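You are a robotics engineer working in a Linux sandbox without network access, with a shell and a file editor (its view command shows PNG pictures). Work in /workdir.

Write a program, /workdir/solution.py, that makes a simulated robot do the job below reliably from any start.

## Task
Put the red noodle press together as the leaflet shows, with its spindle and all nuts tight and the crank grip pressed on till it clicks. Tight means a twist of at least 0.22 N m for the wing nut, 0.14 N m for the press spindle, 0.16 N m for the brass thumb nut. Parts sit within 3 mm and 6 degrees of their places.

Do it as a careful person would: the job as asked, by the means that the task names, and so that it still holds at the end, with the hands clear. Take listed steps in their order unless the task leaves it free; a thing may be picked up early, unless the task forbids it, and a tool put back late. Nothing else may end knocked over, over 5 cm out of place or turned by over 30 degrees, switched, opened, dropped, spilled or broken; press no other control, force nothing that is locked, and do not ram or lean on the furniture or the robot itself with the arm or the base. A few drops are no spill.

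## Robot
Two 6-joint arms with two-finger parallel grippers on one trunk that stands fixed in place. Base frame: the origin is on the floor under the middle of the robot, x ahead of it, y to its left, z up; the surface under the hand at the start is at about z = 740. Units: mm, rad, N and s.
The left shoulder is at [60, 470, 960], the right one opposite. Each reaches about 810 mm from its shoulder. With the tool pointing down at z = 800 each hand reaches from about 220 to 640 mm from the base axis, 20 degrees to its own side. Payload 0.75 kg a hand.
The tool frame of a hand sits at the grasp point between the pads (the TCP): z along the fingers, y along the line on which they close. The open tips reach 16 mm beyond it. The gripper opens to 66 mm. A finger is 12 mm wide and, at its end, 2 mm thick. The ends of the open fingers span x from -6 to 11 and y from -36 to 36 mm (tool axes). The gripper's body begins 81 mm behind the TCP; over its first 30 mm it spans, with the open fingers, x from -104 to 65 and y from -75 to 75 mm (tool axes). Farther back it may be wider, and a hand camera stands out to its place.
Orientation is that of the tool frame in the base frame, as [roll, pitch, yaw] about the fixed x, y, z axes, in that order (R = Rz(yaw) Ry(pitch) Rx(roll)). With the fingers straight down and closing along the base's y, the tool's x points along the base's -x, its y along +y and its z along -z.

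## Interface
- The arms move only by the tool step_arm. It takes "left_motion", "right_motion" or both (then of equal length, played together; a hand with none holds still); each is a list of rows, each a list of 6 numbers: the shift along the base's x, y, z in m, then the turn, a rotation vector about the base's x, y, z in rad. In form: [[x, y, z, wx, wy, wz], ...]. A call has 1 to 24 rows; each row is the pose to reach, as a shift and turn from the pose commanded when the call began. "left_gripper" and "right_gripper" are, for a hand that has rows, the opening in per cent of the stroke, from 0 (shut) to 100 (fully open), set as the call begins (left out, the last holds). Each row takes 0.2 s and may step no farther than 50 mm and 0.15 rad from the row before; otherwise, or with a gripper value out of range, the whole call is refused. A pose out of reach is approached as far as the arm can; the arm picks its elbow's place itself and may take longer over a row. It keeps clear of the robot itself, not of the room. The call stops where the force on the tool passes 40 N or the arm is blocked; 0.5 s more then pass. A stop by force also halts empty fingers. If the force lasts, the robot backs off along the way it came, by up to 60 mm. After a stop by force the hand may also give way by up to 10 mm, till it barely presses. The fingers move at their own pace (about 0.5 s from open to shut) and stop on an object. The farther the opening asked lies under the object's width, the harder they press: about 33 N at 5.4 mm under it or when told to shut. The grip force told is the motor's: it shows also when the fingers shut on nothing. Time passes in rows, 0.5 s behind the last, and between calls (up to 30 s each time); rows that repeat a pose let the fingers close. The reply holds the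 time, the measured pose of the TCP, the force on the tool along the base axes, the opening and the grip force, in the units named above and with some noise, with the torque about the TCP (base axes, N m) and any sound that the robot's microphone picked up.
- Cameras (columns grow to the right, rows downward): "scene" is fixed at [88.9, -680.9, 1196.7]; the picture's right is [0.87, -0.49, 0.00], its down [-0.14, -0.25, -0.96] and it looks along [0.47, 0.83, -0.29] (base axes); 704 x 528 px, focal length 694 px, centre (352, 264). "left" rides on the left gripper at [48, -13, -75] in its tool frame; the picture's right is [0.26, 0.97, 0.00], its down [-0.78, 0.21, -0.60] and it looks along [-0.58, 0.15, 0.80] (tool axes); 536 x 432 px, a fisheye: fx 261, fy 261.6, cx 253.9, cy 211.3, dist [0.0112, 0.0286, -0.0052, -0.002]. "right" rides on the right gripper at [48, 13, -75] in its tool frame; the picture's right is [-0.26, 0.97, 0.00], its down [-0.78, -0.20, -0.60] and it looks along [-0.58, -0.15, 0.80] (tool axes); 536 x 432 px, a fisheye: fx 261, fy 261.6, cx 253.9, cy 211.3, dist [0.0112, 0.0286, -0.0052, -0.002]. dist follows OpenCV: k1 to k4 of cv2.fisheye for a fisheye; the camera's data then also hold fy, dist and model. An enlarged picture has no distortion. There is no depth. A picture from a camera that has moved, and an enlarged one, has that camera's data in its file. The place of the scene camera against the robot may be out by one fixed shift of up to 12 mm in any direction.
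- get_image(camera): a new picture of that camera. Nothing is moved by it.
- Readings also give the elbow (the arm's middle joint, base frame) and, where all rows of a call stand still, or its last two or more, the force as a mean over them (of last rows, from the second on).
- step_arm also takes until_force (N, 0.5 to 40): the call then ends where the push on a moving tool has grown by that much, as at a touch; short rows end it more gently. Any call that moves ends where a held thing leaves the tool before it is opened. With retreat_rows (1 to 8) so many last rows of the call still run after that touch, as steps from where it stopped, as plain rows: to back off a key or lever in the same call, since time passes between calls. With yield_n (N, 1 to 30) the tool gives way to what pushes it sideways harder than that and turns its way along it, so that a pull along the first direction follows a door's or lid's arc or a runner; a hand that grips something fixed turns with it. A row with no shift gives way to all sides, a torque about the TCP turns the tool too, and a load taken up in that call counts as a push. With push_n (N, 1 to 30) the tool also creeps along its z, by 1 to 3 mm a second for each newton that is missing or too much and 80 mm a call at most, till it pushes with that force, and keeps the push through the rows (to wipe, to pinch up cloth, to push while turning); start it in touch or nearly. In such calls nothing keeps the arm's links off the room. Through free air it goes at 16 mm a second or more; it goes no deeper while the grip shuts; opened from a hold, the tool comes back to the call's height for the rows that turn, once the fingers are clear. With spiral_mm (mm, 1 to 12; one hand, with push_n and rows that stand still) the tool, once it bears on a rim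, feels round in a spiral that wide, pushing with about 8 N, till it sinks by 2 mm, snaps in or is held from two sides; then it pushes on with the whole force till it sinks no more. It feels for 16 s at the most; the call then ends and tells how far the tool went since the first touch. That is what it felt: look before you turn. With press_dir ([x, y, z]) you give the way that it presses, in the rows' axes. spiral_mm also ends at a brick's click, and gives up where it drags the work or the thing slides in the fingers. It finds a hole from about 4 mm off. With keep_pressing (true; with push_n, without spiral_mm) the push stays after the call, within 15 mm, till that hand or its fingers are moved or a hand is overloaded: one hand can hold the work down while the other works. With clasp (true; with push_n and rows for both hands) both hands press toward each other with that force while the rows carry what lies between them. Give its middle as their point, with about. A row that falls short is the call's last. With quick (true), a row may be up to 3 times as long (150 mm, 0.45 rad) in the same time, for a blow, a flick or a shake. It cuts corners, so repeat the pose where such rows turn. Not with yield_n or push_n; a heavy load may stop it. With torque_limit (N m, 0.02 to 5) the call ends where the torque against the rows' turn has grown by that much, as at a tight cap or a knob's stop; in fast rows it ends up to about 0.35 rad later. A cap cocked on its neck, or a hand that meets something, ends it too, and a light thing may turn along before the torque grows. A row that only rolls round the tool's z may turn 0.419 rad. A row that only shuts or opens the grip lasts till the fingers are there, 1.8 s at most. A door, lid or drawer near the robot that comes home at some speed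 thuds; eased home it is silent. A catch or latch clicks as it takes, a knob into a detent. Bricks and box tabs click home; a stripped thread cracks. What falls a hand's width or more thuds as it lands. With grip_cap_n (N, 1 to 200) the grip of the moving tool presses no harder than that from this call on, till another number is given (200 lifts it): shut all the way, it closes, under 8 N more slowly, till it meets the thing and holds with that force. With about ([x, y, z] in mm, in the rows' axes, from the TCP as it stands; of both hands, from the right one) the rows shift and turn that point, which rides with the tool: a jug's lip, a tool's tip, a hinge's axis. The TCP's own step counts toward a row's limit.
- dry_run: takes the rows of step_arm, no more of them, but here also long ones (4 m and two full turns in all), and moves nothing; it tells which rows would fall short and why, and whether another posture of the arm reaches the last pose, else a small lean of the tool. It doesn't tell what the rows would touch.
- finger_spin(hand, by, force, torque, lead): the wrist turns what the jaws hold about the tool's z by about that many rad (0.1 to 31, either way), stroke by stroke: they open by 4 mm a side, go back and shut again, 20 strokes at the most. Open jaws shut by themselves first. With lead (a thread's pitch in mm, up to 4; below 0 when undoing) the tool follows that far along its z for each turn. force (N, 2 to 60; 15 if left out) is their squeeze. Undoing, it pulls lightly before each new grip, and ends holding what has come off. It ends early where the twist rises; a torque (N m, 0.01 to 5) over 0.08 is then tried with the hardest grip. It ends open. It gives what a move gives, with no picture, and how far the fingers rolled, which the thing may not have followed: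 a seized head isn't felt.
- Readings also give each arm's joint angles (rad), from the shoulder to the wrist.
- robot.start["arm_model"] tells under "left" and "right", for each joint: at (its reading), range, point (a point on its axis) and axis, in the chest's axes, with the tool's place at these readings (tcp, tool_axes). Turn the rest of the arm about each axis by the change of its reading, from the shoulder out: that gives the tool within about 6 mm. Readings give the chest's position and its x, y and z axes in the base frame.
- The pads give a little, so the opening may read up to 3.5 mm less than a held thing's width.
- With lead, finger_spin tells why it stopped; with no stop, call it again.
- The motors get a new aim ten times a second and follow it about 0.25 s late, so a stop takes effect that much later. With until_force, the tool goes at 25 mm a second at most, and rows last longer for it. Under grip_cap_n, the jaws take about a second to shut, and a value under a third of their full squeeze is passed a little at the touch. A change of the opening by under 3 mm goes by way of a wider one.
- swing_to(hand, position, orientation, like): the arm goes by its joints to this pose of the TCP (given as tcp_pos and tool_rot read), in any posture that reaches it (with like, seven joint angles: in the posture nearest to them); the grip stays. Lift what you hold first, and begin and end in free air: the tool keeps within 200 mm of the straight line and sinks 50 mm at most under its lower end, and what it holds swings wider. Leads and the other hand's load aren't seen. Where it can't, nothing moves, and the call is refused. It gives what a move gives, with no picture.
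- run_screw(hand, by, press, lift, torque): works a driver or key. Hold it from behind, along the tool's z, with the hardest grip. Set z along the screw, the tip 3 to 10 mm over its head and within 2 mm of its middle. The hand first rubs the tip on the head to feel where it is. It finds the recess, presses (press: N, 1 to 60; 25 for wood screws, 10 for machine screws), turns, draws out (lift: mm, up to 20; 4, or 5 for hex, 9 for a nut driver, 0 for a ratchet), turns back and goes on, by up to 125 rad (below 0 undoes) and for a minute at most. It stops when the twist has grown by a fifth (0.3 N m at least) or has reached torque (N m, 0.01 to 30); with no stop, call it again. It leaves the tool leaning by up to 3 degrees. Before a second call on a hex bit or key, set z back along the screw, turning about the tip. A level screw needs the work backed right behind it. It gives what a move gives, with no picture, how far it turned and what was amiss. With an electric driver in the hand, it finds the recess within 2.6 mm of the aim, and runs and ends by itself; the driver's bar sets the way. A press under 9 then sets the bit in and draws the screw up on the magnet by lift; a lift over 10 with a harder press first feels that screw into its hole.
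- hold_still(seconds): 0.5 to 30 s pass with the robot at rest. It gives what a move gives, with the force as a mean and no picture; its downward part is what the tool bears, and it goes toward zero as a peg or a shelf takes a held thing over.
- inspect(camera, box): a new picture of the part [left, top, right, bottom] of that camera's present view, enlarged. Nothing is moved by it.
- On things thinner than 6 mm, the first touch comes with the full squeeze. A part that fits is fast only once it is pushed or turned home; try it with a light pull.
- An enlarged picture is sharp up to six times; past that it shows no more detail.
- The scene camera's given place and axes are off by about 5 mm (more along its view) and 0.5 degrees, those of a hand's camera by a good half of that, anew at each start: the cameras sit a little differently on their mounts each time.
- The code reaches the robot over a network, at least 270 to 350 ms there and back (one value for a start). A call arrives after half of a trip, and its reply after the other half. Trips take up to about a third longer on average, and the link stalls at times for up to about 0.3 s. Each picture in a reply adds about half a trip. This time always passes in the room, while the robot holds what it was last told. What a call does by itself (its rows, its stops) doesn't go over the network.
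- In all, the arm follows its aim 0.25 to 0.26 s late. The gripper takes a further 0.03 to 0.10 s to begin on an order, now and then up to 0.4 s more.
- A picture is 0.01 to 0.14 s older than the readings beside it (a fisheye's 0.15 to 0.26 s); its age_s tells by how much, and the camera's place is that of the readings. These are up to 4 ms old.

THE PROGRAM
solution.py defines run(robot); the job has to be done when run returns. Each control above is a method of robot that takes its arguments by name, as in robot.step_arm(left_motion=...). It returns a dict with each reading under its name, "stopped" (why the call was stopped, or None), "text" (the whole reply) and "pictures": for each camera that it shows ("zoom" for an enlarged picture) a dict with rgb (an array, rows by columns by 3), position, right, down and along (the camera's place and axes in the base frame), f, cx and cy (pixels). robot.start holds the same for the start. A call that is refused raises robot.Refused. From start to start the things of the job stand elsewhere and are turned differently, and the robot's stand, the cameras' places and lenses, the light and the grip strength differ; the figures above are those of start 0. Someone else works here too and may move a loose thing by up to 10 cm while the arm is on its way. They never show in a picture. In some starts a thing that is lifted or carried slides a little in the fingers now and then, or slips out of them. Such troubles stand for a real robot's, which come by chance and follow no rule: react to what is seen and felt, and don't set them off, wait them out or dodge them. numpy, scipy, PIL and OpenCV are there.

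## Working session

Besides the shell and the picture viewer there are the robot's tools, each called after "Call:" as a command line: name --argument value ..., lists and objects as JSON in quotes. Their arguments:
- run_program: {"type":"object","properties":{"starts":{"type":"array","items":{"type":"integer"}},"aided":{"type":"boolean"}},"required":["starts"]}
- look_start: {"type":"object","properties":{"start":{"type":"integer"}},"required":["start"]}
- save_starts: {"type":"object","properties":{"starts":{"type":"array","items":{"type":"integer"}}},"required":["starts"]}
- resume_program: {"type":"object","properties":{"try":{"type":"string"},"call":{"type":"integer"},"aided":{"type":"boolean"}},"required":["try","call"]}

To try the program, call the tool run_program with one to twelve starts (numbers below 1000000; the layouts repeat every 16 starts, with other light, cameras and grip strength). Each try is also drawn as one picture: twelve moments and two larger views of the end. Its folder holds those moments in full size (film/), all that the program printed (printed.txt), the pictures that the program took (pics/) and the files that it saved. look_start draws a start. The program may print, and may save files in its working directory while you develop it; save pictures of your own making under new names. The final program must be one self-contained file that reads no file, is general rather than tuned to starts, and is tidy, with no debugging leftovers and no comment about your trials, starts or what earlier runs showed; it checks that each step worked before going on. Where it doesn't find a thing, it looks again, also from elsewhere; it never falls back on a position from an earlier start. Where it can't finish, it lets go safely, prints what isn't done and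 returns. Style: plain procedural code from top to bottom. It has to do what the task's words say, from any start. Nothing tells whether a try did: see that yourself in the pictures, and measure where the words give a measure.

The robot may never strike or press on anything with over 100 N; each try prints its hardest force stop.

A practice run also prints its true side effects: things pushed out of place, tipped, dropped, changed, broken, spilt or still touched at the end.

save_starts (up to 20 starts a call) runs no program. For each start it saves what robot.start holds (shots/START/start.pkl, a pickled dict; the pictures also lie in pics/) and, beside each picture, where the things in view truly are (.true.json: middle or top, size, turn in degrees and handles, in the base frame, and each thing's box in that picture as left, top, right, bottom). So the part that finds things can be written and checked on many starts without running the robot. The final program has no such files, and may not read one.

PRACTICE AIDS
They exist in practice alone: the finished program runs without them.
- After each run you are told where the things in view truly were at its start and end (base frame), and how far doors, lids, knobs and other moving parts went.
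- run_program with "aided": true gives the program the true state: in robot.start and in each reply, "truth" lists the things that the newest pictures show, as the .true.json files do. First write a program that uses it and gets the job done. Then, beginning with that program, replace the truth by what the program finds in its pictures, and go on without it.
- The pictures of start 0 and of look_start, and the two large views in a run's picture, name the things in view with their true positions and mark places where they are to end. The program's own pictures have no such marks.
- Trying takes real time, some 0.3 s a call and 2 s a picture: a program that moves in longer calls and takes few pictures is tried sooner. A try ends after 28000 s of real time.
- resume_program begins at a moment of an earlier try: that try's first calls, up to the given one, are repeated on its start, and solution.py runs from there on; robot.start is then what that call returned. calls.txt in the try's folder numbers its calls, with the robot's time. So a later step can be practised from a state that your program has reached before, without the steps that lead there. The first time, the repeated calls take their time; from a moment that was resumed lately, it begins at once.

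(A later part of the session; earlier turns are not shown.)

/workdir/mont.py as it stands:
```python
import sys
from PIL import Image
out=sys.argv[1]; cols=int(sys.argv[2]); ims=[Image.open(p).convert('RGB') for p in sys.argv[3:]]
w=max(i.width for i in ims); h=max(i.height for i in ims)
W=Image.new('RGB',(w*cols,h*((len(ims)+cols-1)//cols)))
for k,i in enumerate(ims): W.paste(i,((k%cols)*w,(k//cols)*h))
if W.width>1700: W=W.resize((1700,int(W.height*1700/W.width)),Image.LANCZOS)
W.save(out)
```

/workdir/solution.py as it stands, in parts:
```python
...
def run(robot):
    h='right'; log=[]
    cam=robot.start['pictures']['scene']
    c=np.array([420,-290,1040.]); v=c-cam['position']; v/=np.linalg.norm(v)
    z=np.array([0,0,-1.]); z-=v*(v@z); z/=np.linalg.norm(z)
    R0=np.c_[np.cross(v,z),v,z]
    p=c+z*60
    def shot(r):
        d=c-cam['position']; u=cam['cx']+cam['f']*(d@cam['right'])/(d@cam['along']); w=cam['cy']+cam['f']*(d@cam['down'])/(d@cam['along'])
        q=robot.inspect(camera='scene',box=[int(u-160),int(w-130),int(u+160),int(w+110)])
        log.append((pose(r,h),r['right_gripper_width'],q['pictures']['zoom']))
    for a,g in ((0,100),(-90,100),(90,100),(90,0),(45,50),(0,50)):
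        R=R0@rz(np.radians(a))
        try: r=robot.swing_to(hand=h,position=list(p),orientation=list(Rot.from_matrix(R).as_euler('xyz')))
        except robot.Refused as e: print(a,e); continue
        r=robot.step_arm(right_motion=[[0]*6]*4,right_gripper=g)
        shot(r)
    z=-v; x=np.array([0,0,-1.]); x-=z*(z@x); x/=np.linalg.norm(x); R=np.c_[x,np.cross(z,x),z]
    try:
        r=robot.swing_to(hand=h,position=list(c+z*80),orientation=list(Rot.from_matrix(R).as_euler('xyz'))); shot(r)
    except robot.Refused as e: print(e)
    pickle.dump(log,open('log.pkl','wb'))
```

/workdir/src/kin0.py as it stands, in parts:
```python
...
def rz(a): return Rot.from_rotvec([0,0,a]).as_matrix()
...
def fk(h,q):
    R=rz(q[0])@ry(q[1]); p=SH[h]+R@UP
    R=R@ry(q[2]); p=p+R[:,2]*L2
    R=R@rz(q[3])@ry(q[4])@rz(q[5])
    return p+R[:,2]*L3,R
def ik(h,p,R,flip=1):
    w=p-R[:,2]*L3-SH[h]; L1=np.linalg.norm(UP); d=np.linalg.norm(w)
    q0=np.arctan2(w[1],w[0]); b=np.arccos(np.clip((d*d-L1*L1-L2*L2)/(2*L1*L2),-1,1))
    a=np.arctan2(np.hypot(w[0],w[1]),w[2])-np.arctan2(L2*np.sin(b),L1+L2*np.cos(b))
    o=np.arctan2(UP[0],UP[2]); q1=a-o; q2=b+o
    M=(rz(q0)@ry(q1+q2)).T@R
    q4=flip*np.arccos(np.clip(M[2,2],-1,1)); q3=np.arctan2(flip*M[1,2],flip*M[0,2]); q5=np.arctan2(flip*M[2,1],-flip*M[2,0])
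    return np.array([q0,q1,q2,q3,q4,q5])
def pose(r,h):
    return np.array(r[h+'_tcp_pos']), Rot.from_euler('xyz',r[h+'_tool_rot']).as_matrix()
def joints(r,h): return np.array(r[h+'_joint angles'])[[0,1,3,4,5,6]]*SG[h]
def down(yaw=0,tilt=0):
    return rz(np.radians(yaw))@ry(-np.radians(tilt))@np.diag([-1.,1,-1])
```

```bash
cd /workdir; cat > /tmp/gv.py <<'E'
exec(open('/workdir/src/kin0.py').read())
import cv2,glob
log=pickle.load(open(sorted(glob.glob('/workdir/runs/005*/log.pkl'))[0],'rb'))
def proj(c,P):
    d=P-c['position']; return np.c_[c['cx']+c['f']*(d@c['right'])/(d@c['along']),c['cy']+c['f']*(d@c['down'])/(d@c['along'])]
for k,((p,R),g,c) in enumerate(log):
    im=(255*(c['rgb']/255.)**0.5).astype(np.uint8)[:,:,::-1].copy()
    v=R.T@(p-c['position']); ax=int(np.argmax(abs(v))); o=[i for i in range(3) if i!=ax]
    for a in range(-120,121,20):
        for b in (range(-180,21,20) if ax!=2 else range(-80,81,20)):
            P=np.zeros(3); P[o[0]]=a; P[o[1]]=b
            if ax==2: P[2]=-85
            u=proj(c,(p+R@P)[None])[0].astype(int)
            cv2.circle(im,tuple(u),2 if (a and b) else 3,(0,0,255) if (a and b) else (0,255,0),-1)
            if b==20 and a%40==0: cv2.putText(im,'xyz'[o[0]]+str(a),tuple(u+[0,14]),0,0.4,(0,255,255),1)
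    cv2.imwrite(f'/tmp/g{k}.png',im)
print(len(log))
E
python3 /tmp/gv.py; python3 mont.py /tmp/a.png 2 /tmp/g0.png /tmp/g1.png /tmp/g2.png /tmp/g3.png;  python3 mont.py /tmp/b.png 2 /tmp/g[456].png
```

```text
6
```

View /tmp/a.png

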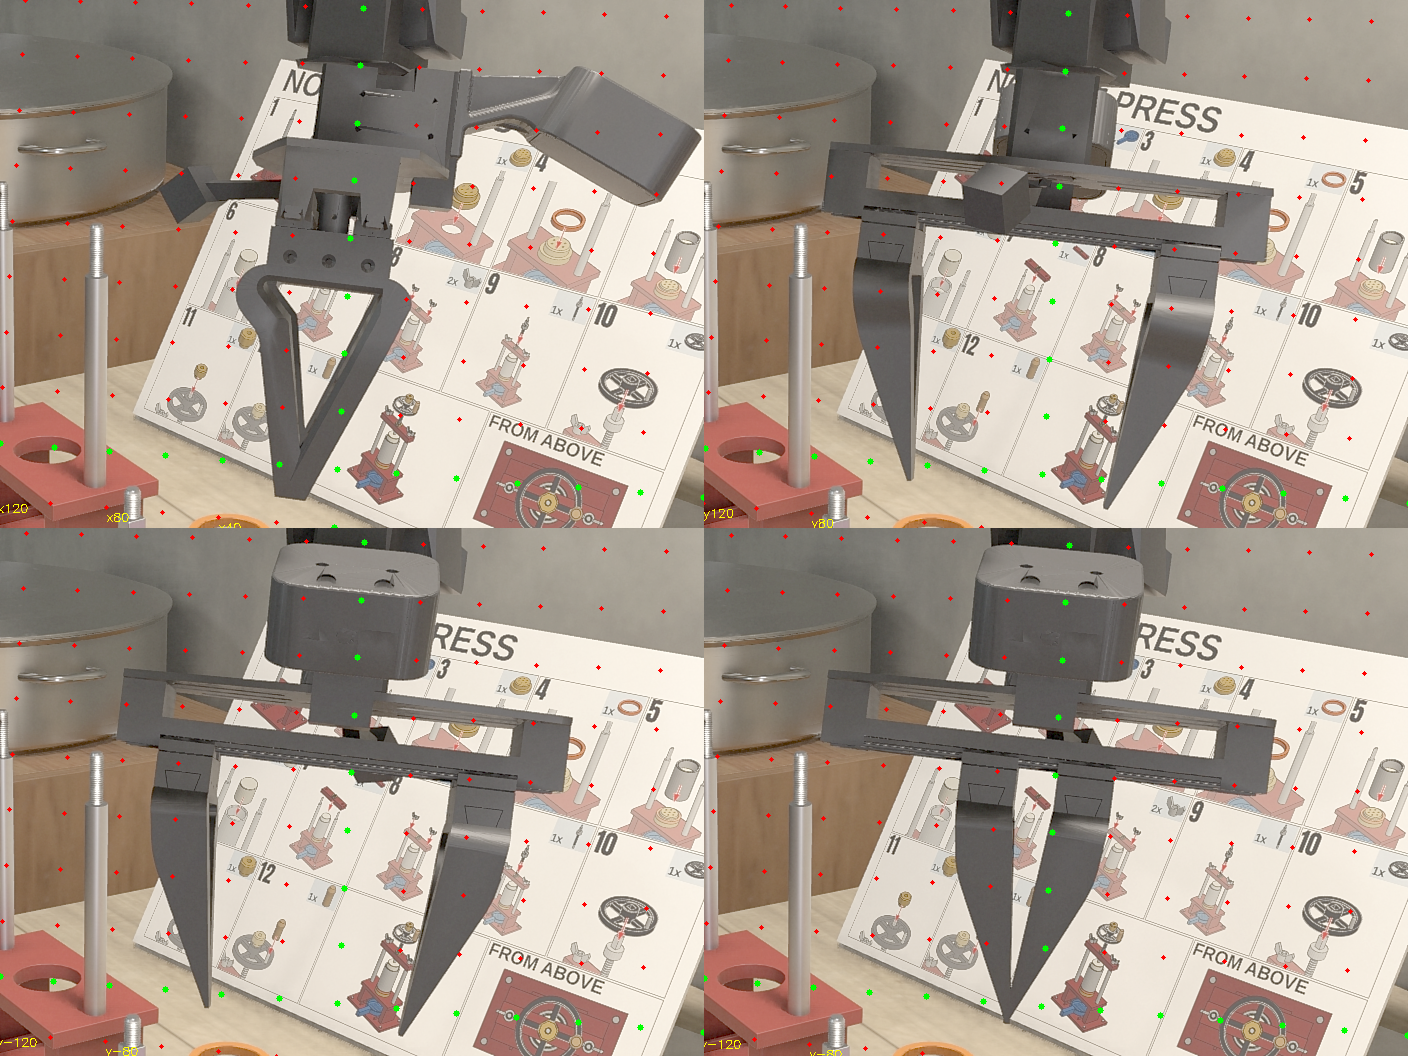

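```bash
cd /workdir
cat src/kin0.py > solution.py; cat >> solution.py <<'E'
def run(robot):
    log=[]; cmd={}
    def proj(c,P):
        d=P-c['position']; x,y,z=d@c['right'],d@c['down'],d@c['along']; r=np.hypot(x,y); t=np.arctan2(r,z); k=c['dist']
        t=t*(1+k[0]*t**2+k[1]*t**4+k[2]*t**6+k[3]*t**8)
        return np.array([c['cx']+c['f']*t*x/r,c['cy']+c['f']*t*y/r])
    for h,s in (('left',1),('right',-1)):
        p=np.array([300,s*230,1060.]); R=down(-s*40,20)
        robot.swing_to(hand=h,position=list(p),orientation=list(Rot.from_matrix(R).as_euler('xyz'))); cmd[h]=(p,R)
    def go(h,p,R):
        qa=ik(h,*cmd[h]); qb=ik(h,p,R)
        n=2
        while True:
            P=[fk(h,qa+(qb-qa)*k/n) for k in range(n+1)]
            if all(np.linalg.norm(a[0]-b[0])<45 and Rot.from_matrix(a[1]@b[1].T).magnitude()<0.14 for a,b in zip(P,P[1:])): break
            n+=1
        P=P[1:]
        while P:
            Q,P=P[:24],P[24:]
            r=robot.step_arm(**{h+'_motion':[list(np.r_[(a-cmd[h][0])/1000,Rot.from_matrix(b@cmd[h][1].T).as_rotvec()]) for a,b in Q]}); cmd[h]=Q[-1]
        return r
    def view(h,T,az,el,d,half,roll=0,name='stand'):
        T=np.array(T,float); R=down(az,90-el-18)@rz(np.radians(roll))
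        v=R@np.array([-0.309,0,0.951]); p=T-v*d-R@np.array([48,-13 if h=='left' else 13,-75])
        q=ik(h,p,R)
        if np.linalg.norm(fk(h,q)[0]-p)>1 or q[2]<0.6 or q[4]<0.2 or q[4]>2.1 or q[2]>2.9: print('skip',h,name,az,el,d,q.round(2)); return
        r=go(h,p,R)
        c=dict(robot.start['pictures'][h]); pm,Rm=pose(r,h); p0,R0=pose(robot.start,h); A=Rm@R0.T
        c['position']=pm+A@(c['position']-p0)
        for k in('right','down','along'): c[k]=A@c[k]
        u=proj(c,T); b=[int(max(0,u[0]-half)),int(max(0,u[1]-half)),int(min(536,u[0]+half)),int(min(432,u[1]+half))]
        z=robot.inspect(camera=h,box=b)['pictures']['zoom']
        log.append(dict(h=h,name=name,cmd=cmd[h],r={k:v for k,v in r.items() if k not in('pictures','truth','text')},pic=z))
    S=[515,85,830]
    for az,el,d,roll in ((-40,55,330,0),(-20,50,330,0),(0,45,330,0),(-60,45,330,0),(-80,45,330,0),(-40,35,330,0),(-40,45,330,40),(-40,45,330,-40),(-40,45,330,80),(-10,30,330,0),(-40,60,300,0),(-70,30,330,0),(-40,45,400,0),(10,50,350,0),(-40,55,330,0)):
        view('left',S,az,el,d,110,roll)
    view('left',[490,85,770],-10,35,300,45); view('left',[490,85,770],10,30,300,45)
    go('left',np.array([300,230,1060.]),down(-40,20))
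    for n,T,hf in (('die',[335,213,754],45),('thumb',[410,203,750],44),('wing',[432,132,751],44),('grip',[269,251,758],44),('cross',[341,312,750],95),('piston',[522,313,757],44),('barrel',[520,233,777],60),('sieve',[325,9,748],85)):
        az=np.degrees(np.arctan2(T[1]-470,T[0]-60))
        view('left',T,az,65,230,hf,0,n); view('left',T,az+(0 if n in('grip','cross','die') else 15),40 if T[0]>400 else 55,240,hf,0,n)
    go('left',np.array([300,300,1060.]),down(-40,20))
    for az,el,d,roll in ((50,45,380,0),(30,40,380,0),(70,40,380,0),(50,30,380,0),(50,45,400,50),(50,45,400,-50)):
        view('right',S,az,el,d,100,roll)
    for n,T,hf in (('wheel',[558,-96,755],60),('spindle',[451,-118,820],75),('wing',[448,-55,751],44)):
        view('right',T,25,62,270,hf,0,n); view('right',T,10,38,280,hf,0,n)
    pickle.dump(log,open('log.pkl','wb'))
E
```

```text
(no output)
```

Call:
run_program --starts '[0]'

```text
start 0: the program ran to its end; ended at 131 s after 94 calls; force stops 0; side effects: none; picture: runs/006_start0/film.png
truly, at the start (base frame, mm): blue catch sieve middle [325.0, 9.0, 748.0], turned -79.0 degrees; brass noodle die middle [335.0, 213.0, 754.0], turned -142.0 degrees; orange sealing ring middle [622.0, 34.0, 743.0], turned -49.0 degrees; steel dough barrel middle [520.0, 233.0, 777.0], turned -99.0 degrees; white piston middle [522.0, 313.0, 757.0], turned 45.0 degrees; red cross head middle [341.0, 312.0, 750.0], turned 2.0 degrees; black hand wheel middle [558.0, -96.0, 755.0], turned 12.0 degrees; wing nut middle [432.0, 132.0, 751.0], turned 20.0 degrees; wing nut middle [448.0, -55.0, 751.0], turned -21.0 degrees; press spindle middle [451.0, -118.0, 811.0], turned -90.0 degrees; brass thumb nut middle [410.0, 203.0,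 750.0], turned 5.0 degrees; wooden crank grip middle [269.0, 251.0, 758.0], turned 124.0 degrees; green cracker tub middle [331.0, -227.0, 774.0], turned -101.0 degrees; blue cracker tub middle [426.0, -227.0, 774.0], turned -83.0 degrees; red cracker tub middle [331.0, -315.0, 774.0], turned -110.0 degrees; yellow cracker tub middle [426.0, -315.0, 774.0], turned -92.0 degrees
truly, at the end (base frame, mm): blue catch sieve middle [325.0, 9.0, 748.0], turned -79.0 degrees; brass noodle die middle [335.0, 213.0, 754.0], turned -142.0 degrees; orange sealing ring middle [622.0, 34.0, 743.0], turned -49.0 degrees; steel dough barrel middle [520.0, 233.0, 777.0], turned -99.0 degrees; white piston middle [522.0, 313.0, 757.0], turned 45.0 degrees; red cross head middle [341.0, 312.0, 750.0], turned 2.0 degrees; black hand wheel middle [558.0, -96.0, 755.0], turned 12.0 degrees; wing nut middle [432.0, 132.0, 751.0], turned 20.0 degrees; wing nut middle [448.0, -55.0, 751.0], turned -21.0 degrees; press spindle middle [447.0, -120.0, 811.0], turned -105.0 degrees; brass thumb nut middle [410.0, 203.0, 750.0], turned 5.0 degrees; wooden crank grip middle [269.0, 251.0, 758.0], turned 124.0 degrees; green cracker tub middle [331.0, -227.0, 774.0], turned -101.0 degrees; blue cracker tub middle [426.0, -227.0, 774.0], turned -83.0 degrees; red cracker tub middle [331.0, -315.0, 774.0], turned -110.0 degrees; yellow cracker tub middle [426.0, -315.0, 774.0], turned -92.0 degrees
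```

```bash
cd /workdir; python3 mont.py /tmp/a.png 6 $(ls runs/006_start0/pics/*zoom.png)
```

```text
(no output)
```

View /tmp/a.png

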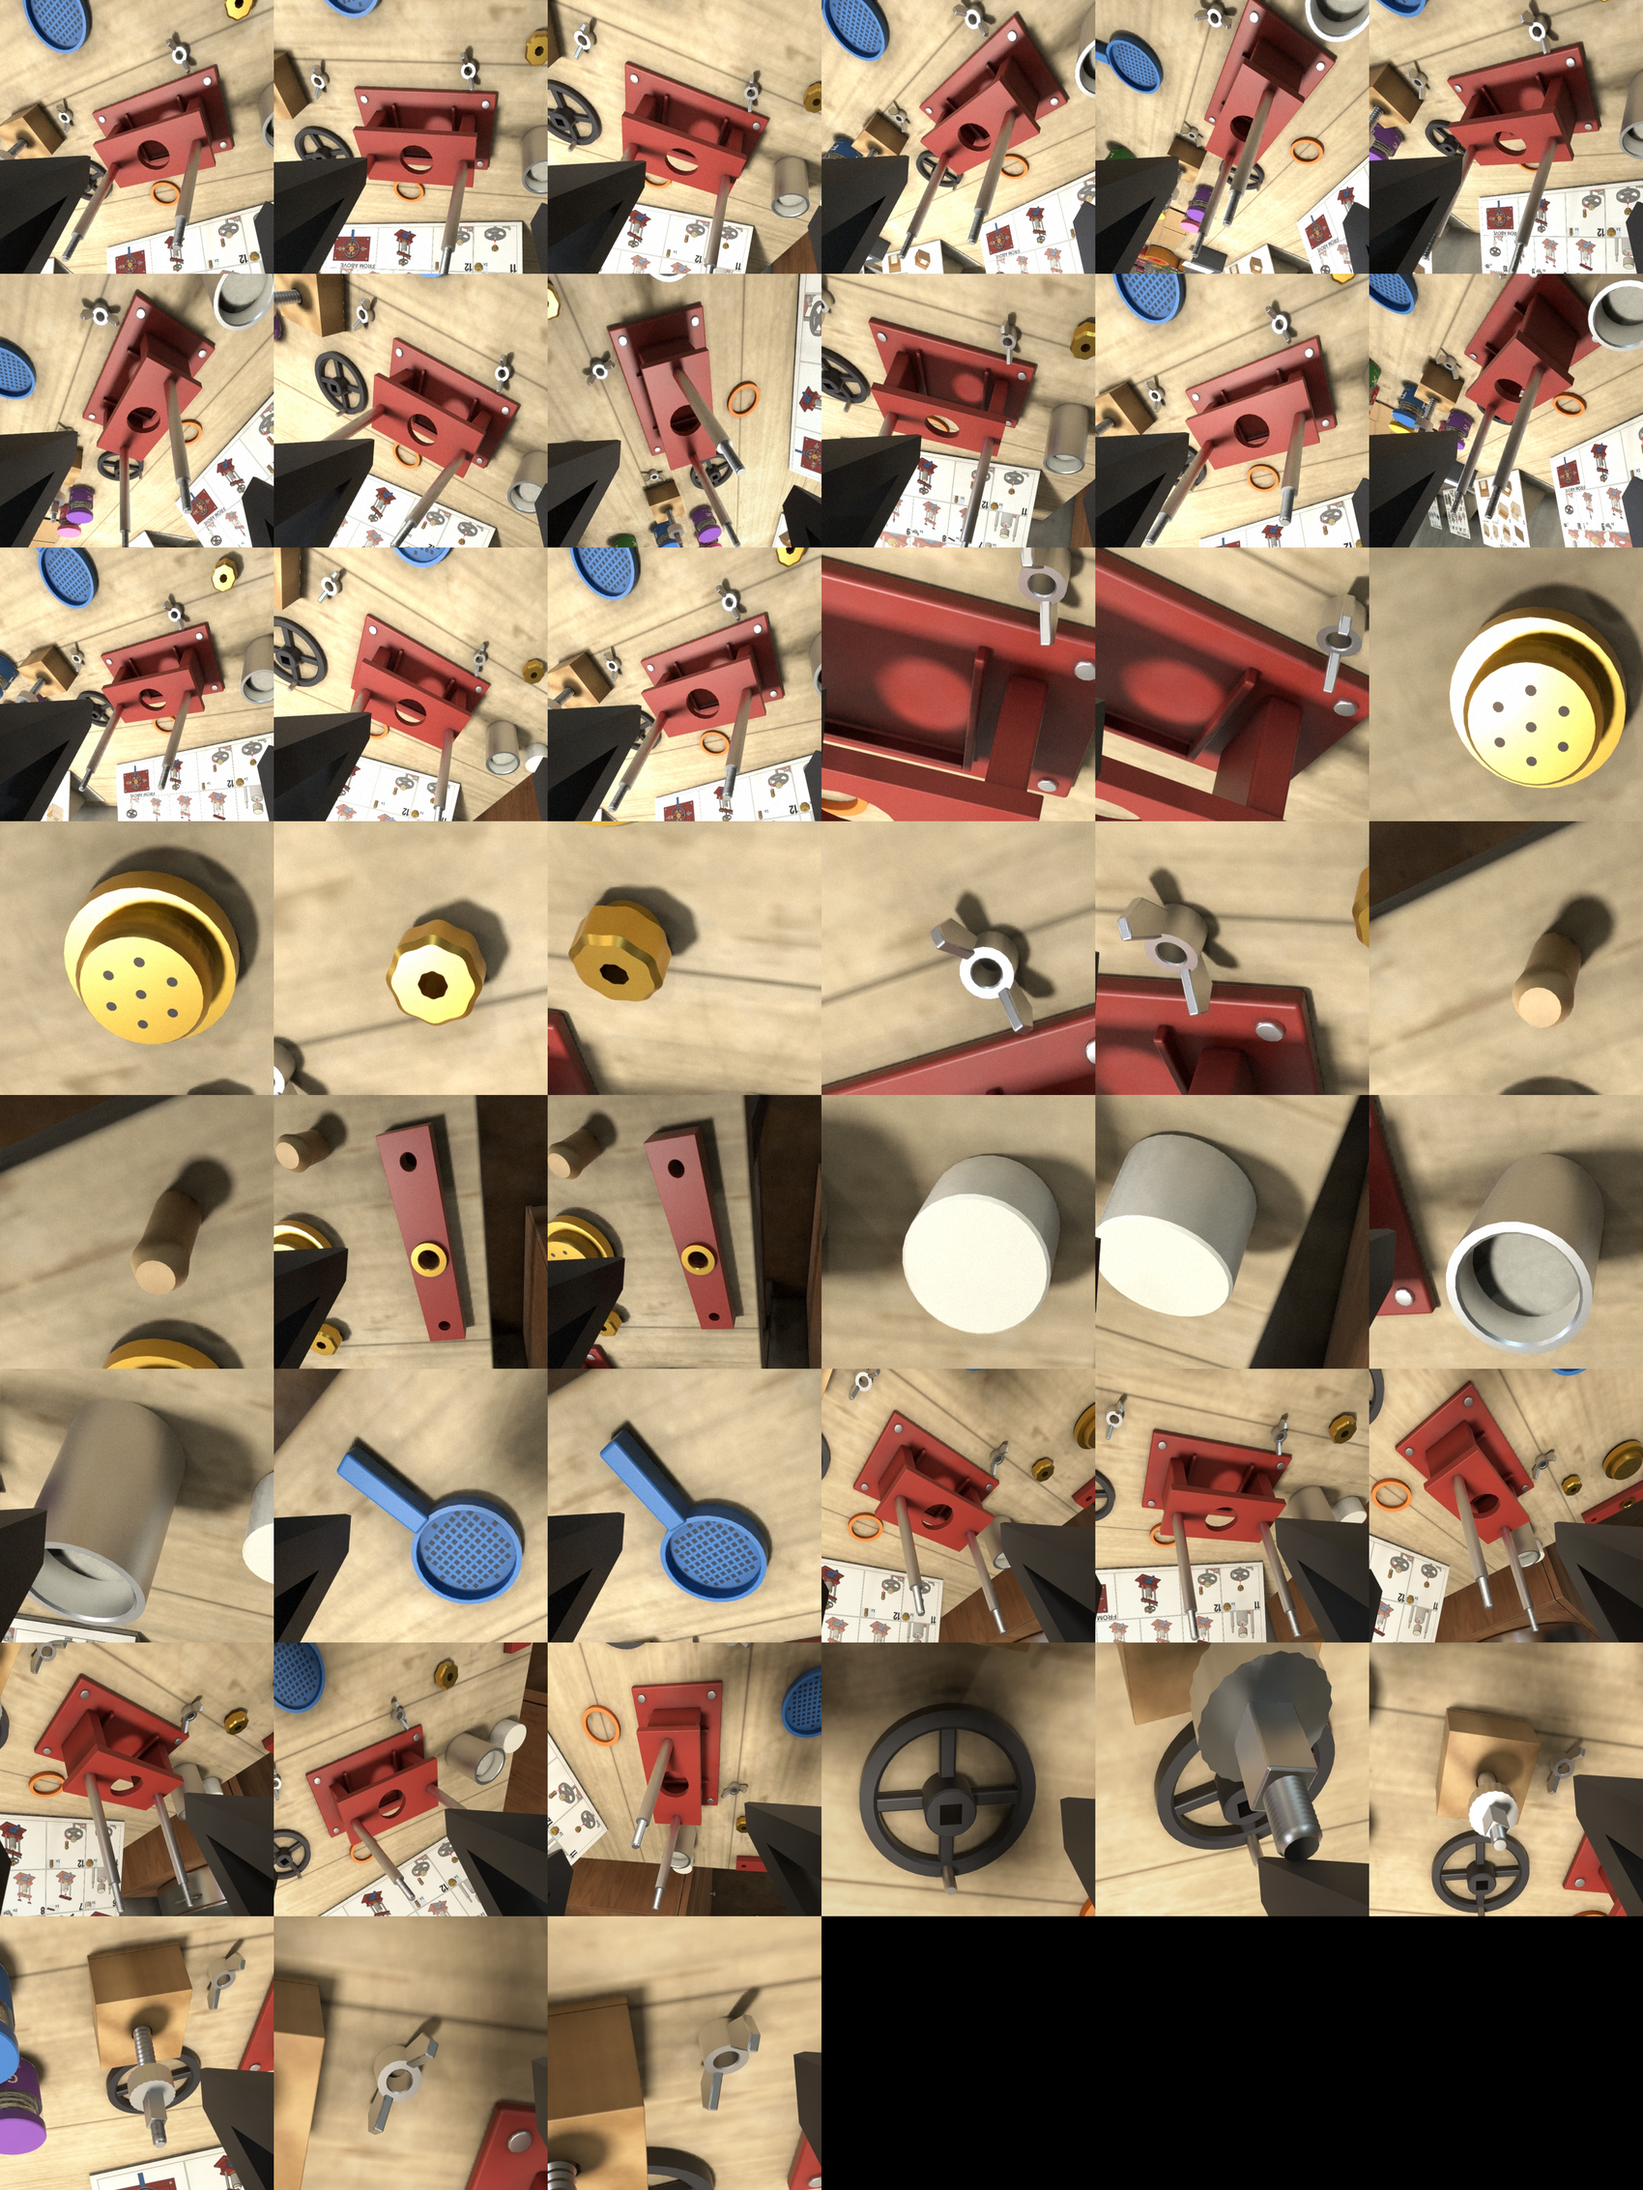

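```bash
cd /workdir
cat > src/a_base.py <<'E'
"""Assemble the noodle press with two soft arms, guided by their hand cameras.

Lengths are in mm, angles in rad, poses are 4 x 4 matrices.
"""
import cv2
import numpy as np
from scipy.spatial import ConvexHull
from scipy.spatial.transform import Rotation

TABLE = 740.0
HANDS = ("left", "right")
UP = np.array([0.0, 0.0, 1.0])
DEG = np.pi / 180


# ---------------------------------------------------------------- poses

def frame(position=(0, 0, 0), turn=(0, 0, 0)):
    """The pose with this position and rotation vector."""
    pose = np.eye(4)
    pose[:3, :3] = cv2.Rodrigues(np.array(turn, float))[0]
    pose[:3, 3] = position
    return pose


def upright(x, y, z, yaw=0.0):
    return frame((x, y, z), (0, 0, yaw))


def inverse(pose):
    back = np.eye(4)
    back[:3, :3] = pose[:3, :3].T
    back[:3, 3] = -pose[:3, :3].T @ pose[:3, 3]
    return back


def carry(pose, points):
    return np.asarray(points, float) @ pose[:3, :3].T + pose[:3, 3]


def rotation_vector(pose):
    return Rotation.from_matrix(pose[:3, :3]).as_rotvec()


def yaw_of(pose):
    return np.arctan2(pose[1, 0] - pose[0, 1], pose[0, 0] + pose[1, 1])


def lean_of(pose):
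    return np.arccos(np.clip(pose[2, 2], -1, 1))


def wrap(angle, period=2 * np.pi):
    return (angle + period / 2) % period - period / 2


def about(pivot, shift=(0, 0, 0), turn=(0, 0, 0)):
    """The motion that turns about the pivot and then shifts."""
    motion = frame(turn=turn)
    motion[:3, 3] = np.asarray(pivot) + shift - motion[:3, :3] @ pivot
    return motion


def length(vector):
    return np.linalg.norm(vector, axis=-1)


E
cat > src/b_shapes.py <<'E'
# ---------------------------------------------------------------- shapes
# A shape holds its edges (points and tangents), its round flanks, whose outline
# depends on the view, and convex solids that hide what lies behind them.

def shape(*pieces):
    return {key: [item for piece in pieces for item in piece.get(key, [])]
            for key in ("edges", "flanks", "solids")}


def solid(corners):
    planes = ConvexHull(corners).equations
    return planes[np.unique(planes.round(4), axis=0, return_index=True)[1]]


def circle(radius, z, x=0.0, y=0.0):
    angle = np.linspace(0, 2 * np.pi, int(8 * radius) + 8, endpoint=False)
    cos, sin, zero = np.cos(angle), np.sin(angle), 0 * angle
    step = 2 * np.pi * radius / len(angle)
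    return {"edges": [np.c_[x + radius * cos, y + radius * sin, z + zero, -sin * step, cos * step, zero]]}


def line(start, end):
    start, end = np.array(start, float), np.array(end, float)
    count = int(length(end - start) + 0.37) + 1
    share = (np.arange(count)[:, None] + 0.5) / count
    return {"edges": [np.c_[start + share * (end - start), np.tile((end - start) / count, (count, 1))]]}


def lathe(profile, x=0.0, y=0.0, rims=None):
    """A turned body from (radius, z) pairs; rims lists the pairs that show as edges."""
    pieces = [circle(*profile[i], x, y) for i in (range(len(profile)) if rims is None else rims)]
    ring = np.exp(2j * np.pi * np.arange(16) / 16)
    for (r0, z0), (r1, z1) in zip(profile, profile[1:]):
        if z1 > z0:
            corners = [(x + r * c.real, y + r * c.imag, z) for r, z in ((r0, z0), (r1, z1)) for c in ring]
            pieces.append({"flanks": [(x, y, r0, z0, r1, z1)], "solids": [solid(corners)]})
    return shape(*pieces)


def prism(outline, z0, z1, pose=np.eye(4)):
    low, high = (carry(pose, [(x, y, z) for x, y in outline]) for z in (z0, z1))
    lines = [line(a, b) for ring in (low, high) for a, b in zip(ring, np.roll(ring, 1, 0))]
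    lines += [line(a, b) for a, b in zip(low, high)]
    return shape({"solids": [solid(np.r_[low, high])]}, *lines)


def box(x0, x1, y0, y1, z0, z1):
    return prism([(x0, y0), (x1, y0), (x1, y1), (x0, y1)], z0, z1)


E
cat > src/c_fit.py <<'E'
# ---------------------------------------------------------------- fitting shapes to pictures

def prepare(picture):
    """Add the camera's pose and the colour gradients to a picture."""
    view = dict(picture)
    view["pose"] = np.eye(4)
    view["pose"][:3, :3] = Rotation.from_matrix(np.c_[view["right"], view["down"], view["along"]]).as_matrix()
    view["pose"][:3, 3] = view["position"]
    view["tone"] = cv2.GaussianBlur(np.log(view["rgb"].astype(np.float32) + 25), (0, 0), 0.9)
    return view


def project(view, points):
    x, y, z = np.moveaxis(carry(inverse(view["pose"]), points), -1, 0)
    if view.get("model") == "fisheye":
        radius = np.hypot(x, y) + 1e-9
        angle = np.arctan2(radius, z)
        scale = angle * np.polyval(np.r_[view["dist"][::-1], 1], np.minimum(angle, 1.5) ** 2) / radius
    else:
        scale = 1 / np.maximum(z, 1e-3)
    return np.stack([view["cx"] - 0.5 + view["f"] * x * scale,
                     view["cy"] - 0.5 + view.get("fy", view["f"]) * y * scale], -1)


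def hidden(eye, points, bodies):
    """Which points lie behind any of the bodies (shape, pose), seen from the eye."""
    result = np.zeros(len(points), bool)
    for body, pose in bodies:
        local, source = carry(inverse(pose), points), carry(inverse(pose), eye)
        for planes in body["solids"]:
            near = local @ planes[:, :3].T + planes[:, 3] + 0.15
            far = source @ planes[:, :3].T + planes[:, 3] + 0.15
            crossing = near / np.where(near == far, 1e-9, near - far)
            enter = np.where(near > 0, np.where(far < 0, crossing, 2), 0).max(1)
            leave = np.where((near <= 0) & (far > 0), crossing, 1).min(1)
            result |= enter < leave
    return result


def outline(body, eye):
    """Edge points and tangents of a shape for an eye given in its own frame."""
    edges = list(body["edges"])
    for x, y, r0, z0, r1, z1 in body["flanks"]:
        towards = complex(eye[0] - x, eye[1] - y)
        cos = (r0 + (r1 - r0) / (z1 - z0) * (eye[2] - z0)) / (abs(towards) + 1e-9)
        if abs(cos) < 1:
            for side in (1, -1):
                out = np.exp(1j * (np.angle(towards) + side * np.arccos(cos)))
                edges += line((x + r0 * out.real, y + r0 * out.imag, z0),
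                              (x + r1 * out.real, y + r1 * out.imag, z1))["edges"]
    edges = np.concatenate(edges)
    return edges[:, :3], edges[:, 3:]


def visible_edges(view, bodies, others=(), count=500):
    """About count evenly spread points on the visible edges of the bodies, with their tangents."""
    eye = view["pose"][:3, 3]
    found = []
    for body, pose in bodies:
        points, tangents = outline(body, carry(inverse(pose), eye))
        found.append(np.c_[carry(pose, points), tangents @ pose[:3, :3].T])
    points, tangents = np.hsplit(np.concatenate(found), 2)
    pixels = project(view, points)
    inside = np.all((pixels > 4) & (pixels < np.array(view["tone"].shape[1::-1]) - 5), axis=1)
    travel = np.cumsum(length(project(view, points + tangents) - pixels) * inside)
    spacing = max(travel[-1] / (2 * count), 2.0)
    chosen = np.flatnonzero(np.diff(travel // spacing, prepend=0) > 0)
    chosen = chosen[~hidden(eye, points[chosen], list(bodies) + list(others))]
    return points[chosen], tangents[chosen]


def image_normals(view, points, tangents):
    pixels = project(view, points)
    along = project(view, points + 0.1 * tangents) - pixels
    along /= length(along)[:, None] + 1e-12
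    return pixels, along[:, ::-1] * (1, -1)


def edge_peaks(view, pixels, normals, reach):
    """Offsets and strengths of the colour steps along each normal."""
    steps = np.arange(-reach - 2, reach + 3)
    profile = 0
    for aside in (-2, 0, 2):
        spots = pixels[:, None] + steps[:, None] * normals[:, None] + aside * (normals[:, None, ::-1] * (1, -1))
        profile = profile + cv2.remap(view["tone"], spots.astype(np.float32), None, cv2.INTER_LINEAR,
                                      borderMode=cv2.BORDER_REPLICATE)
    slope = length(profile[:, 2:] - profile[:, :-2]) / 6
    before, here, after = slope[:, :-2], slope[:, 1:-1], slope[:, 2:]
    peak = (here >= before) & (here > after) & (here > 0.012)
    offsets = steps[2:-2] + 0.5 * (before - after) / np.where(peak, before - 2 * here + after, 1)
    return offsets, peak * here / (here + 0.04)


def fit(view, bodies, pivot, freedom, others=(), reaches=(10, 5, 3), start=None):
    """Move the bodies together till their edges lie on those of the picture.

    Each row of freedom is one standard deviation of a possible (shift, turn) about the pivot.
    Returns the motion, the share of edge points that found an edge, and the covariance of
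    the shift and turn.
    """
    amounts = np.zeros(len(freedom)) if start is None else np.array(start, float)
    share, information = 0.0, np.eye(len(freedom))

    def motion_of(values):
        return about(pivot, *np.split(values @ freedom, 2))

    for reach in reaches:
        motion = motion_of(amounts)
        points, tangents = visible_edges(view, [(body, motion @ pose) for body, pose in bodies], others)
        if len(points) < 12:
            return motion, 0.0, freedom.T @ freedom
        pixels, normals = image_normals(view, points, tangents)
        offsets, strength = edge_peaks(view, pixels, normals, reach)
        points = carry(inverse(motion), points)
        slopes = np.stack([((project(view, carry(motion_of(amounts + 1e-3 * unit), points)) - pixels) * normals).sum(1)
                           for unit in np.eye(len(freedom))], 1) * 1e3
        rows, change = np.arange(len(points)), np.zeros(len(freedom))
        for width in np.geomspace(0.6 * reach, max(0.25 * reach, 0.9), 6):
            gaps = offsets - (slopes @ change)[:, None]
            liking = strength * np.exp(-0.5 * (gaps / width) ** 2)
            best = liking.argmax(1)
            weights = liking[rows, best] / (3 * width) ** 2
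            information = slopes.T @ (slopes * weights[:, None]) + np.eye(len(freedom))
            change = np.linalg.solve(information, slopes.T @ (weights * offsets[rows, best]) - amounts)
        amounts += change
        share = (strength * np.exp(-0.5 * ((offsets - (slopes @ change)[:, None]) / 1.2) ** 2)).max(1).mean()
    return motion_of(amounts), share, freedom.T @ np.linalg.inv(information) @ freedom


def edge_field(view, shrink):
    """How strongly each pixel of the shrunk picture is an edge, for 12 directions of the normal."""
    key = ("field", shrink)
    if key not in view:
        tone = cv2.resize(view["tone"], None, fx=1 / shrink, fy=1 / shrink, interpolation=cv2.INTER_AREA)
        gx, gy = (cv2.Sobel(tone, cv2.CV_32F, *order, scale=1 / 8) for order in ((1, 0), (0, 1)))
        xx, yy, xy = (gx * gx).sum(2), (gy * gy).sum(2), (gx * gy).sum(2)
        power = np.sqrt(xx + yy)
        power = power / (power + 0.04) / (xx + yy + 1e-9)
        angles = np.arange(12, dtype=np.float32) * np.float32(np.pi / 6)
        view[key] = np.stack([power * ((xx - yy) * np.cos(a) + 2 * xy * np.sin(a)) for a in angles])
    return view[key]


def edge_scores(view, pixels, normals, shrink):
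    """Mean agreement of the picture's edges with sets of pixels (..., point, 2) and their normals."""
    field = edge_field(view, shrink)
    bins = np.rint(np.arctan2(normals[..., 1], normals[..., 0]) * 12 / np.pi).astype(int) % 12
    column, row = np.moveaxis(((pixels + 0.5) / shrink).astype(int), -1, 0)
    inside = (column >= 0) & (column < field.shape[2]) & (row >= 0) & (row < field.shape[1])
    return (field[bins, row * inside, column * inside] * inside).mean(-1)


E
cat > dev.py <<'E'
import pickle,glob,json,sys,time
for f in sorted(glob.glob('/workdir/src/[a-y]_*.py')): exec(compile(open(f).read(),f,'exec'))
np.set_printoptions(suppress=True,linewidth=200,precision=2)
def draw(view,bodies,others=(),im=None,col=(0,255,0),scale=2,gamma=0.8):
    if im is None: im=cv2.resize((255*(view['rgb'][:,:,::-1]/255.)**gamma).astype(np.uint8),None,fx=scale,fy=scale,interpolation=cv2.INTER_CUBIC)
    if bodies:
        P,T=visible_edges(view,bodies,others,count=700)
        for u in (project(view,P)+0.5)*scale-0.5: cv2.circle(im,tuple(int(round(a*4)) for a in u),3,col,-1,cv2.LINE_AA,2)
    return im
def sheet(ims,cols,path='/tmp/a.png',width=1600):
    h=max(i.shape[0] for i in ims); w=max(i.shape[1] for i in ims); W=np.zeros((h*((len(ims)+cols-1)//cols),w*cols,3),np.uint8)
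    for k,i in enumerate(ims): W[k//cols*h:k//cols*h+i.shape[0],k%cols*w:k%cols*w+i.shape[1]]=i
    if W.shape[1]>width: W=cv2.resize(W,None,fx=width/W.shape[1],fy=width/W.shape[1],interpolation=cv2.INTER_AREA)
    cv2.imwrite(path,W)
def loadpic(p):
    c=json.load(open(p[:-4]+'.json')); c={k:(np.array(v) if isinstance(v,list) else v) for k,v in c.items()}; c['rgb']=cv2.imread(p)[:,:,::-1].copy(); return prepare(c)
E
cat > /tmp/s1.py <<'E'
exec(open('/workdir/dev.py').read())
G=dict(px=52,py=88,pz=8,sx=43,sy=79,sr=4.5,sz=10,tx=35,ty=73,t0=62,t1=72,hr=20,lx=28,l0=48,l1=64,r0=36,r1=39,rx=-46,rz=14,bx=36,qy=58,qr=6.5,qz=205,ur=4,uz=235)
def stand(g):
    P=[box(-g['px'],g['px'],-g['py'],g['py'],0,g['pz']),box(-g['tx'],g['tx'],-g['ty'],g['ty'],g['t0'],g['t1']),circle(g['hr'],g['t1'])]
    for s in (1,-1):
        P+=[box(-g['lx'],g['lx'],s*g['l0'],s*g['l1'],g['pz'],g['t0']),box(g['rx'],g['bx'],s*g['r0'],s*g['r1'],g['pz'],g['rz']),
            lathe([(g['qr'],g['t1']),(g['qr'],g['qz']),(g['ur'],g['qz']),(g['ur'],g['uz'])],0,s*g['qy'])]
        P+=[lathe([(g['sr'],g['pz']),(g['sr'],g['sz'])],t*g['sx'],s*g['sy'],[1]) for t in (1,-1)]
    return shape(*P)
if __name__=='__main__':
    v=loadpic('/workdir/runs/002_start0/pics/008_zoom.png')
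    S=stand(G); T=upright(512,102,740)
    M,sh,C=fit(v,[(S,T)],T[:3,3],np.diag([5,5,5,.01,.01,.02]),reaches=(14,10,6,4,3))
    print(M@T,sh)
    cv2.imwrite('/tmp/a.png',draw(v,[(S,M@T)]))
E
python3 /tmp/s1.py
```

```text
[[  1.    -0.01  -0.   508.7 ]
 [  0.01   1.    -0.01  95.75]
 [  0.     0.01   1.   744.01]
 [  0.     0.     0.     1.  ]] 0.4924468214291431
```

View /tmp/a.png

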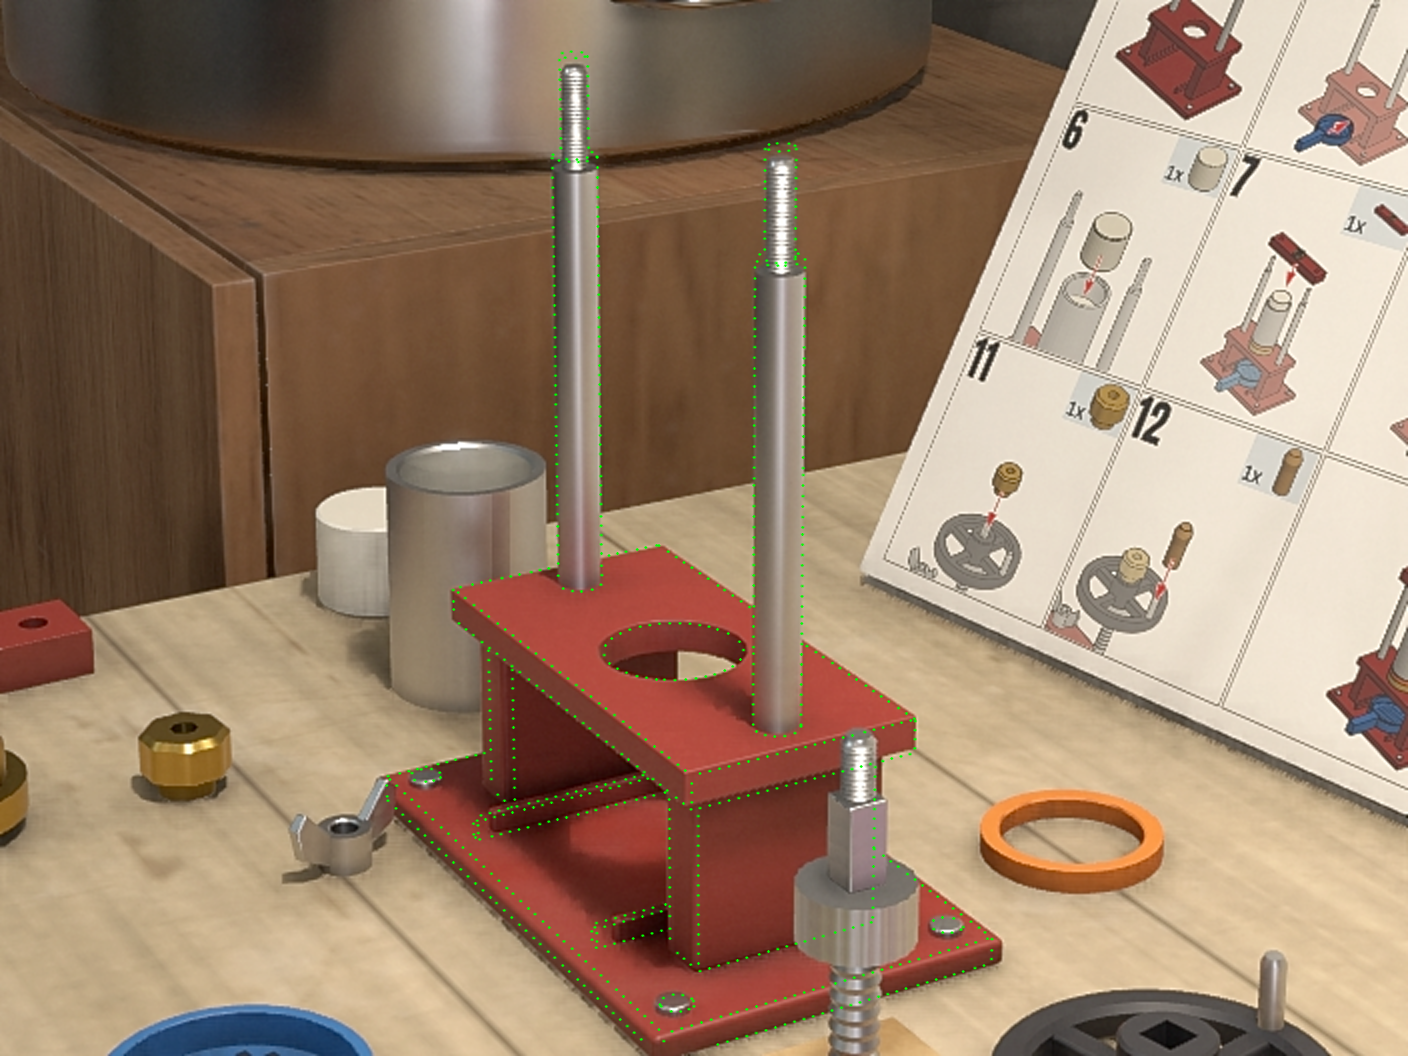

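```bash
cd /workdir; cat >> src/c_fit.py <<'E'
def locate(view, bodies, pivot, freedom, others=(), tries=3):
    """Like fit, but first searches the whole range that the freedom allows."""
    points, tangents = visible_edges(view, bodies, others, count=160)
    if len(points) < 12:
        return np.eye(4), 0.0, freedom.T @ freedom
    pixels, normals = image_normals(view, points, tangents)
    flow = np.stack([project(view, carry(about(pivot, *np.split(1e-3 * row, 2)), points)) - pixels
                     for row in freedom]) * 1e3
    modes, spread, _ = np.linalg.svd((flow * normals).sum(2) / np.sqrt(len(points)), full_matrices=False)
    for shrink in (2, 3, 4, 6, 8, 12):
        halves = np.floor(2.5 * spread / (0.8 * shrink)).astype(int)
        if np.prod(2 * halves + 1.0) < 25000:
            break
    grid = np.stack(np.meshgrid(*[np.arange(-n, n + 1) * 0.8 * shrink / (s + 1e-9)
                                  for n, s in zip(halves, spread)]), -1).reshape(-1, len(spread))
    grid = grid[length(grid) < 3.2]
    moved = pixels + np.tensordot(grid @ modes.T, flow, 1)
    scores = edge_scores(view, moved, normals, shrink) - 0.004 * length(grid) ** 2
    results = []
    for _ in range(tries):
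        best = scores.argmax()
        if np.isinf(scores[best]):
            break
        results.append(fit(view, bodies, pivot, freedom, others, (2 * shrink + 2, shrink + 2, 3), modes @ grid[best]))
        scores[length((grid - grid[best]) * spread) < 2 * shrink] = -np.inf
    return max(results, key=lambda result: result[1])


E
cat > /tmp/s2.py <<'E'
exec(open('/tmp/s1.py').read().split("if __name__")[0])
G.update(px=55,py=90,qz=202,uz=231,qr=6,l0=50,l1=62,lx=30,rx=-42,r0=36,r1=39)
log=pickle.load(open('/workdir/runs/006_start0/log.pkl','rb'))
def fingers(w):
    P=[]
    for s in (1,-1):
        P.append({'solids':[solid([(x*a,s*(w/2+y),z) for z,a,ys in ((18,8,(-1.5,4)),(-50,30,(2,28)),(-85,24,(2,28))) for x in (1,-1) for y in ys])]})
    return shape(*P)
def tool(r,h):
    T=np.eye(4); T[:3,:3]=Rotation.from_euler('xyz',r[h+'_tool_rot']).as_matrix(); T[:3,3]=r[h+'_tcp_pos']; return T
S=stand(G); T=upright(512,85,740)
V=[]
for e in log:
    if e['name']!='stand': continue
    v=prepare(e['pic']); H=tool(e['r'],e['h']); oth=[(fingers(66),H)]
    t=time.time(); M,sh,C=locate(v,[(S,T)],H[:3,3],np.diag([6,6,6,.04,.04,.04]),oth); t=time.time()-t
    V.append([v,M@T,oth,e]); print(round(sh,2),round(t,2),end='; ')
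keys=list(G)
def bundle(V,G,mk,keys,reach,fix):
    S=mk(G); Sk=[mk({**G,k:G[k]+0.01}) for k in keys]
    Hs=np.diag([1/(0.001 if k in fix else 2.)**2 for k in keys]); bs=np.zeros(len(keys)); shs=[]
    for it in V:
        v,T,oth=it[:3]
        M,sh,C=fit(v,[(S,T)],T[:3,3]+[0,0,50],np.diag([20,20,20,.1,.1,.1]),oth,(reach,3)); it[1]=T=M@T; shs.append(sh)
        eye=carry(inverse(T),v['pose'][:3,3]); P,Tn=outline(S,eye)
        W=carry(T,P); u=project(v,W); ok=np.all((u>5)&(u<np.array(v['tone'].shape[1::-1])-6),1); ok[ok]&=~hidden(v['pose'][:3,3],W[ok],[(S,T)]+oth)
        W=W[ok]; u,n=image_normals(v,W,Tn[ok]@T[:3,:3].T); off,st=edge_peaks(v,u,n,reach)
        li=st*np.exp(-.5*(off/(reach*.5))**2); b=li.argmax(1); w=li[np.arange(len(b)),b]; d=off[np.arange(len(b)),b]
        Jg=[]
        for s in Sk:
            P2=outline(s,eye)[0]
            Jg.append(((project(v,carry(T,P2[ok]))-u)*n).sum(1)/0.01 if len(P2)==len(P) else np.zeros(len(u)))
        Jg=np.array(Jg).T; Jp=np.array([((project(v,carry(about(T[:3,3],*np.split(e*1e-4,2)),W))-u)*n).sum(1)/1e-4 for e in np.eye(6)]).T
        A=Jp.T@(Jp*w[:,None])+np.eye(6)*1e-3; B=Jp.T@(Jg*w[:,None]); K=np.linalg.solve(A,B)
        Hs+=Jg.T@(Jg*w[:,None])-B.T@K; bs+=Jg.T@(w*d)-K.T@(Jp.T@(w*d))
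    dx=np.linalg.solve(Hs,bs)
    for k,x in zip(keys,dx): G[k]+=x
    return np.mean(shs)
G={k:v+0.013 for k,v in G.items()}
for reach in (6,5,4,4,3,3,3,3):
    print(round(bundle(V,G,stand,keys,reach,['qy']),3),end=' ')
print({k:round(float(x),2) for k,x in G.items()})
pickle.dump((G,[(a[1],a[3]) for a in V]),open('/tmp/stand.pkl','wb'))
S=stand(G)
sheet([draw(V[i][0],[(S,V[i][1])],V[i][2]) for i in (0,9,16,20)],2)
E
python3 /tmp/s2.py
```

```text
0.56 0.15; 0.52 0.24; 0.5 0.27; 0.5 0.13; 0.54 0.22; 0.3 0.17; 0.42 0.21; 0.52 0.14; 0.5 0.23; 0.4 0.33; 0.48 0.18; 0.34 0.08; 0.62 0.16; 0.62 0.17; 0.57 0.09; 0.34 0.1; 0.38 0.16; 0.55 0.12; 0.59 0.14; 0.53 0.09; 0.55 0.13; 0.65 0.21; 0.56 0.11; 0.53 0.603 0.624 0.63 0.638 0.644 0.648 0.653 {'px': 54.71, 'py': 89.26, 'pz': 8.33, 'sx': 43.06, 'sy': 78.02, 'sr': 4.37, 'sz': 10.48, 'tx': 35.94, 'ty': 71.89, 't0': 62.67, 't1': 72.19, 'hr': 20.84, 'lx': 29.81, 'l0': 50.45, 'l1': 64.98, 'r0': 36.65, 'r1': 40.24, 'rx': -39.71, 'rz': 14.92, 'bx': 35.21, 'qy': 58.01, 'qr': 6.35, 'qz': 200.63, 'ur': 3.53, 'uz': 230.25}
```

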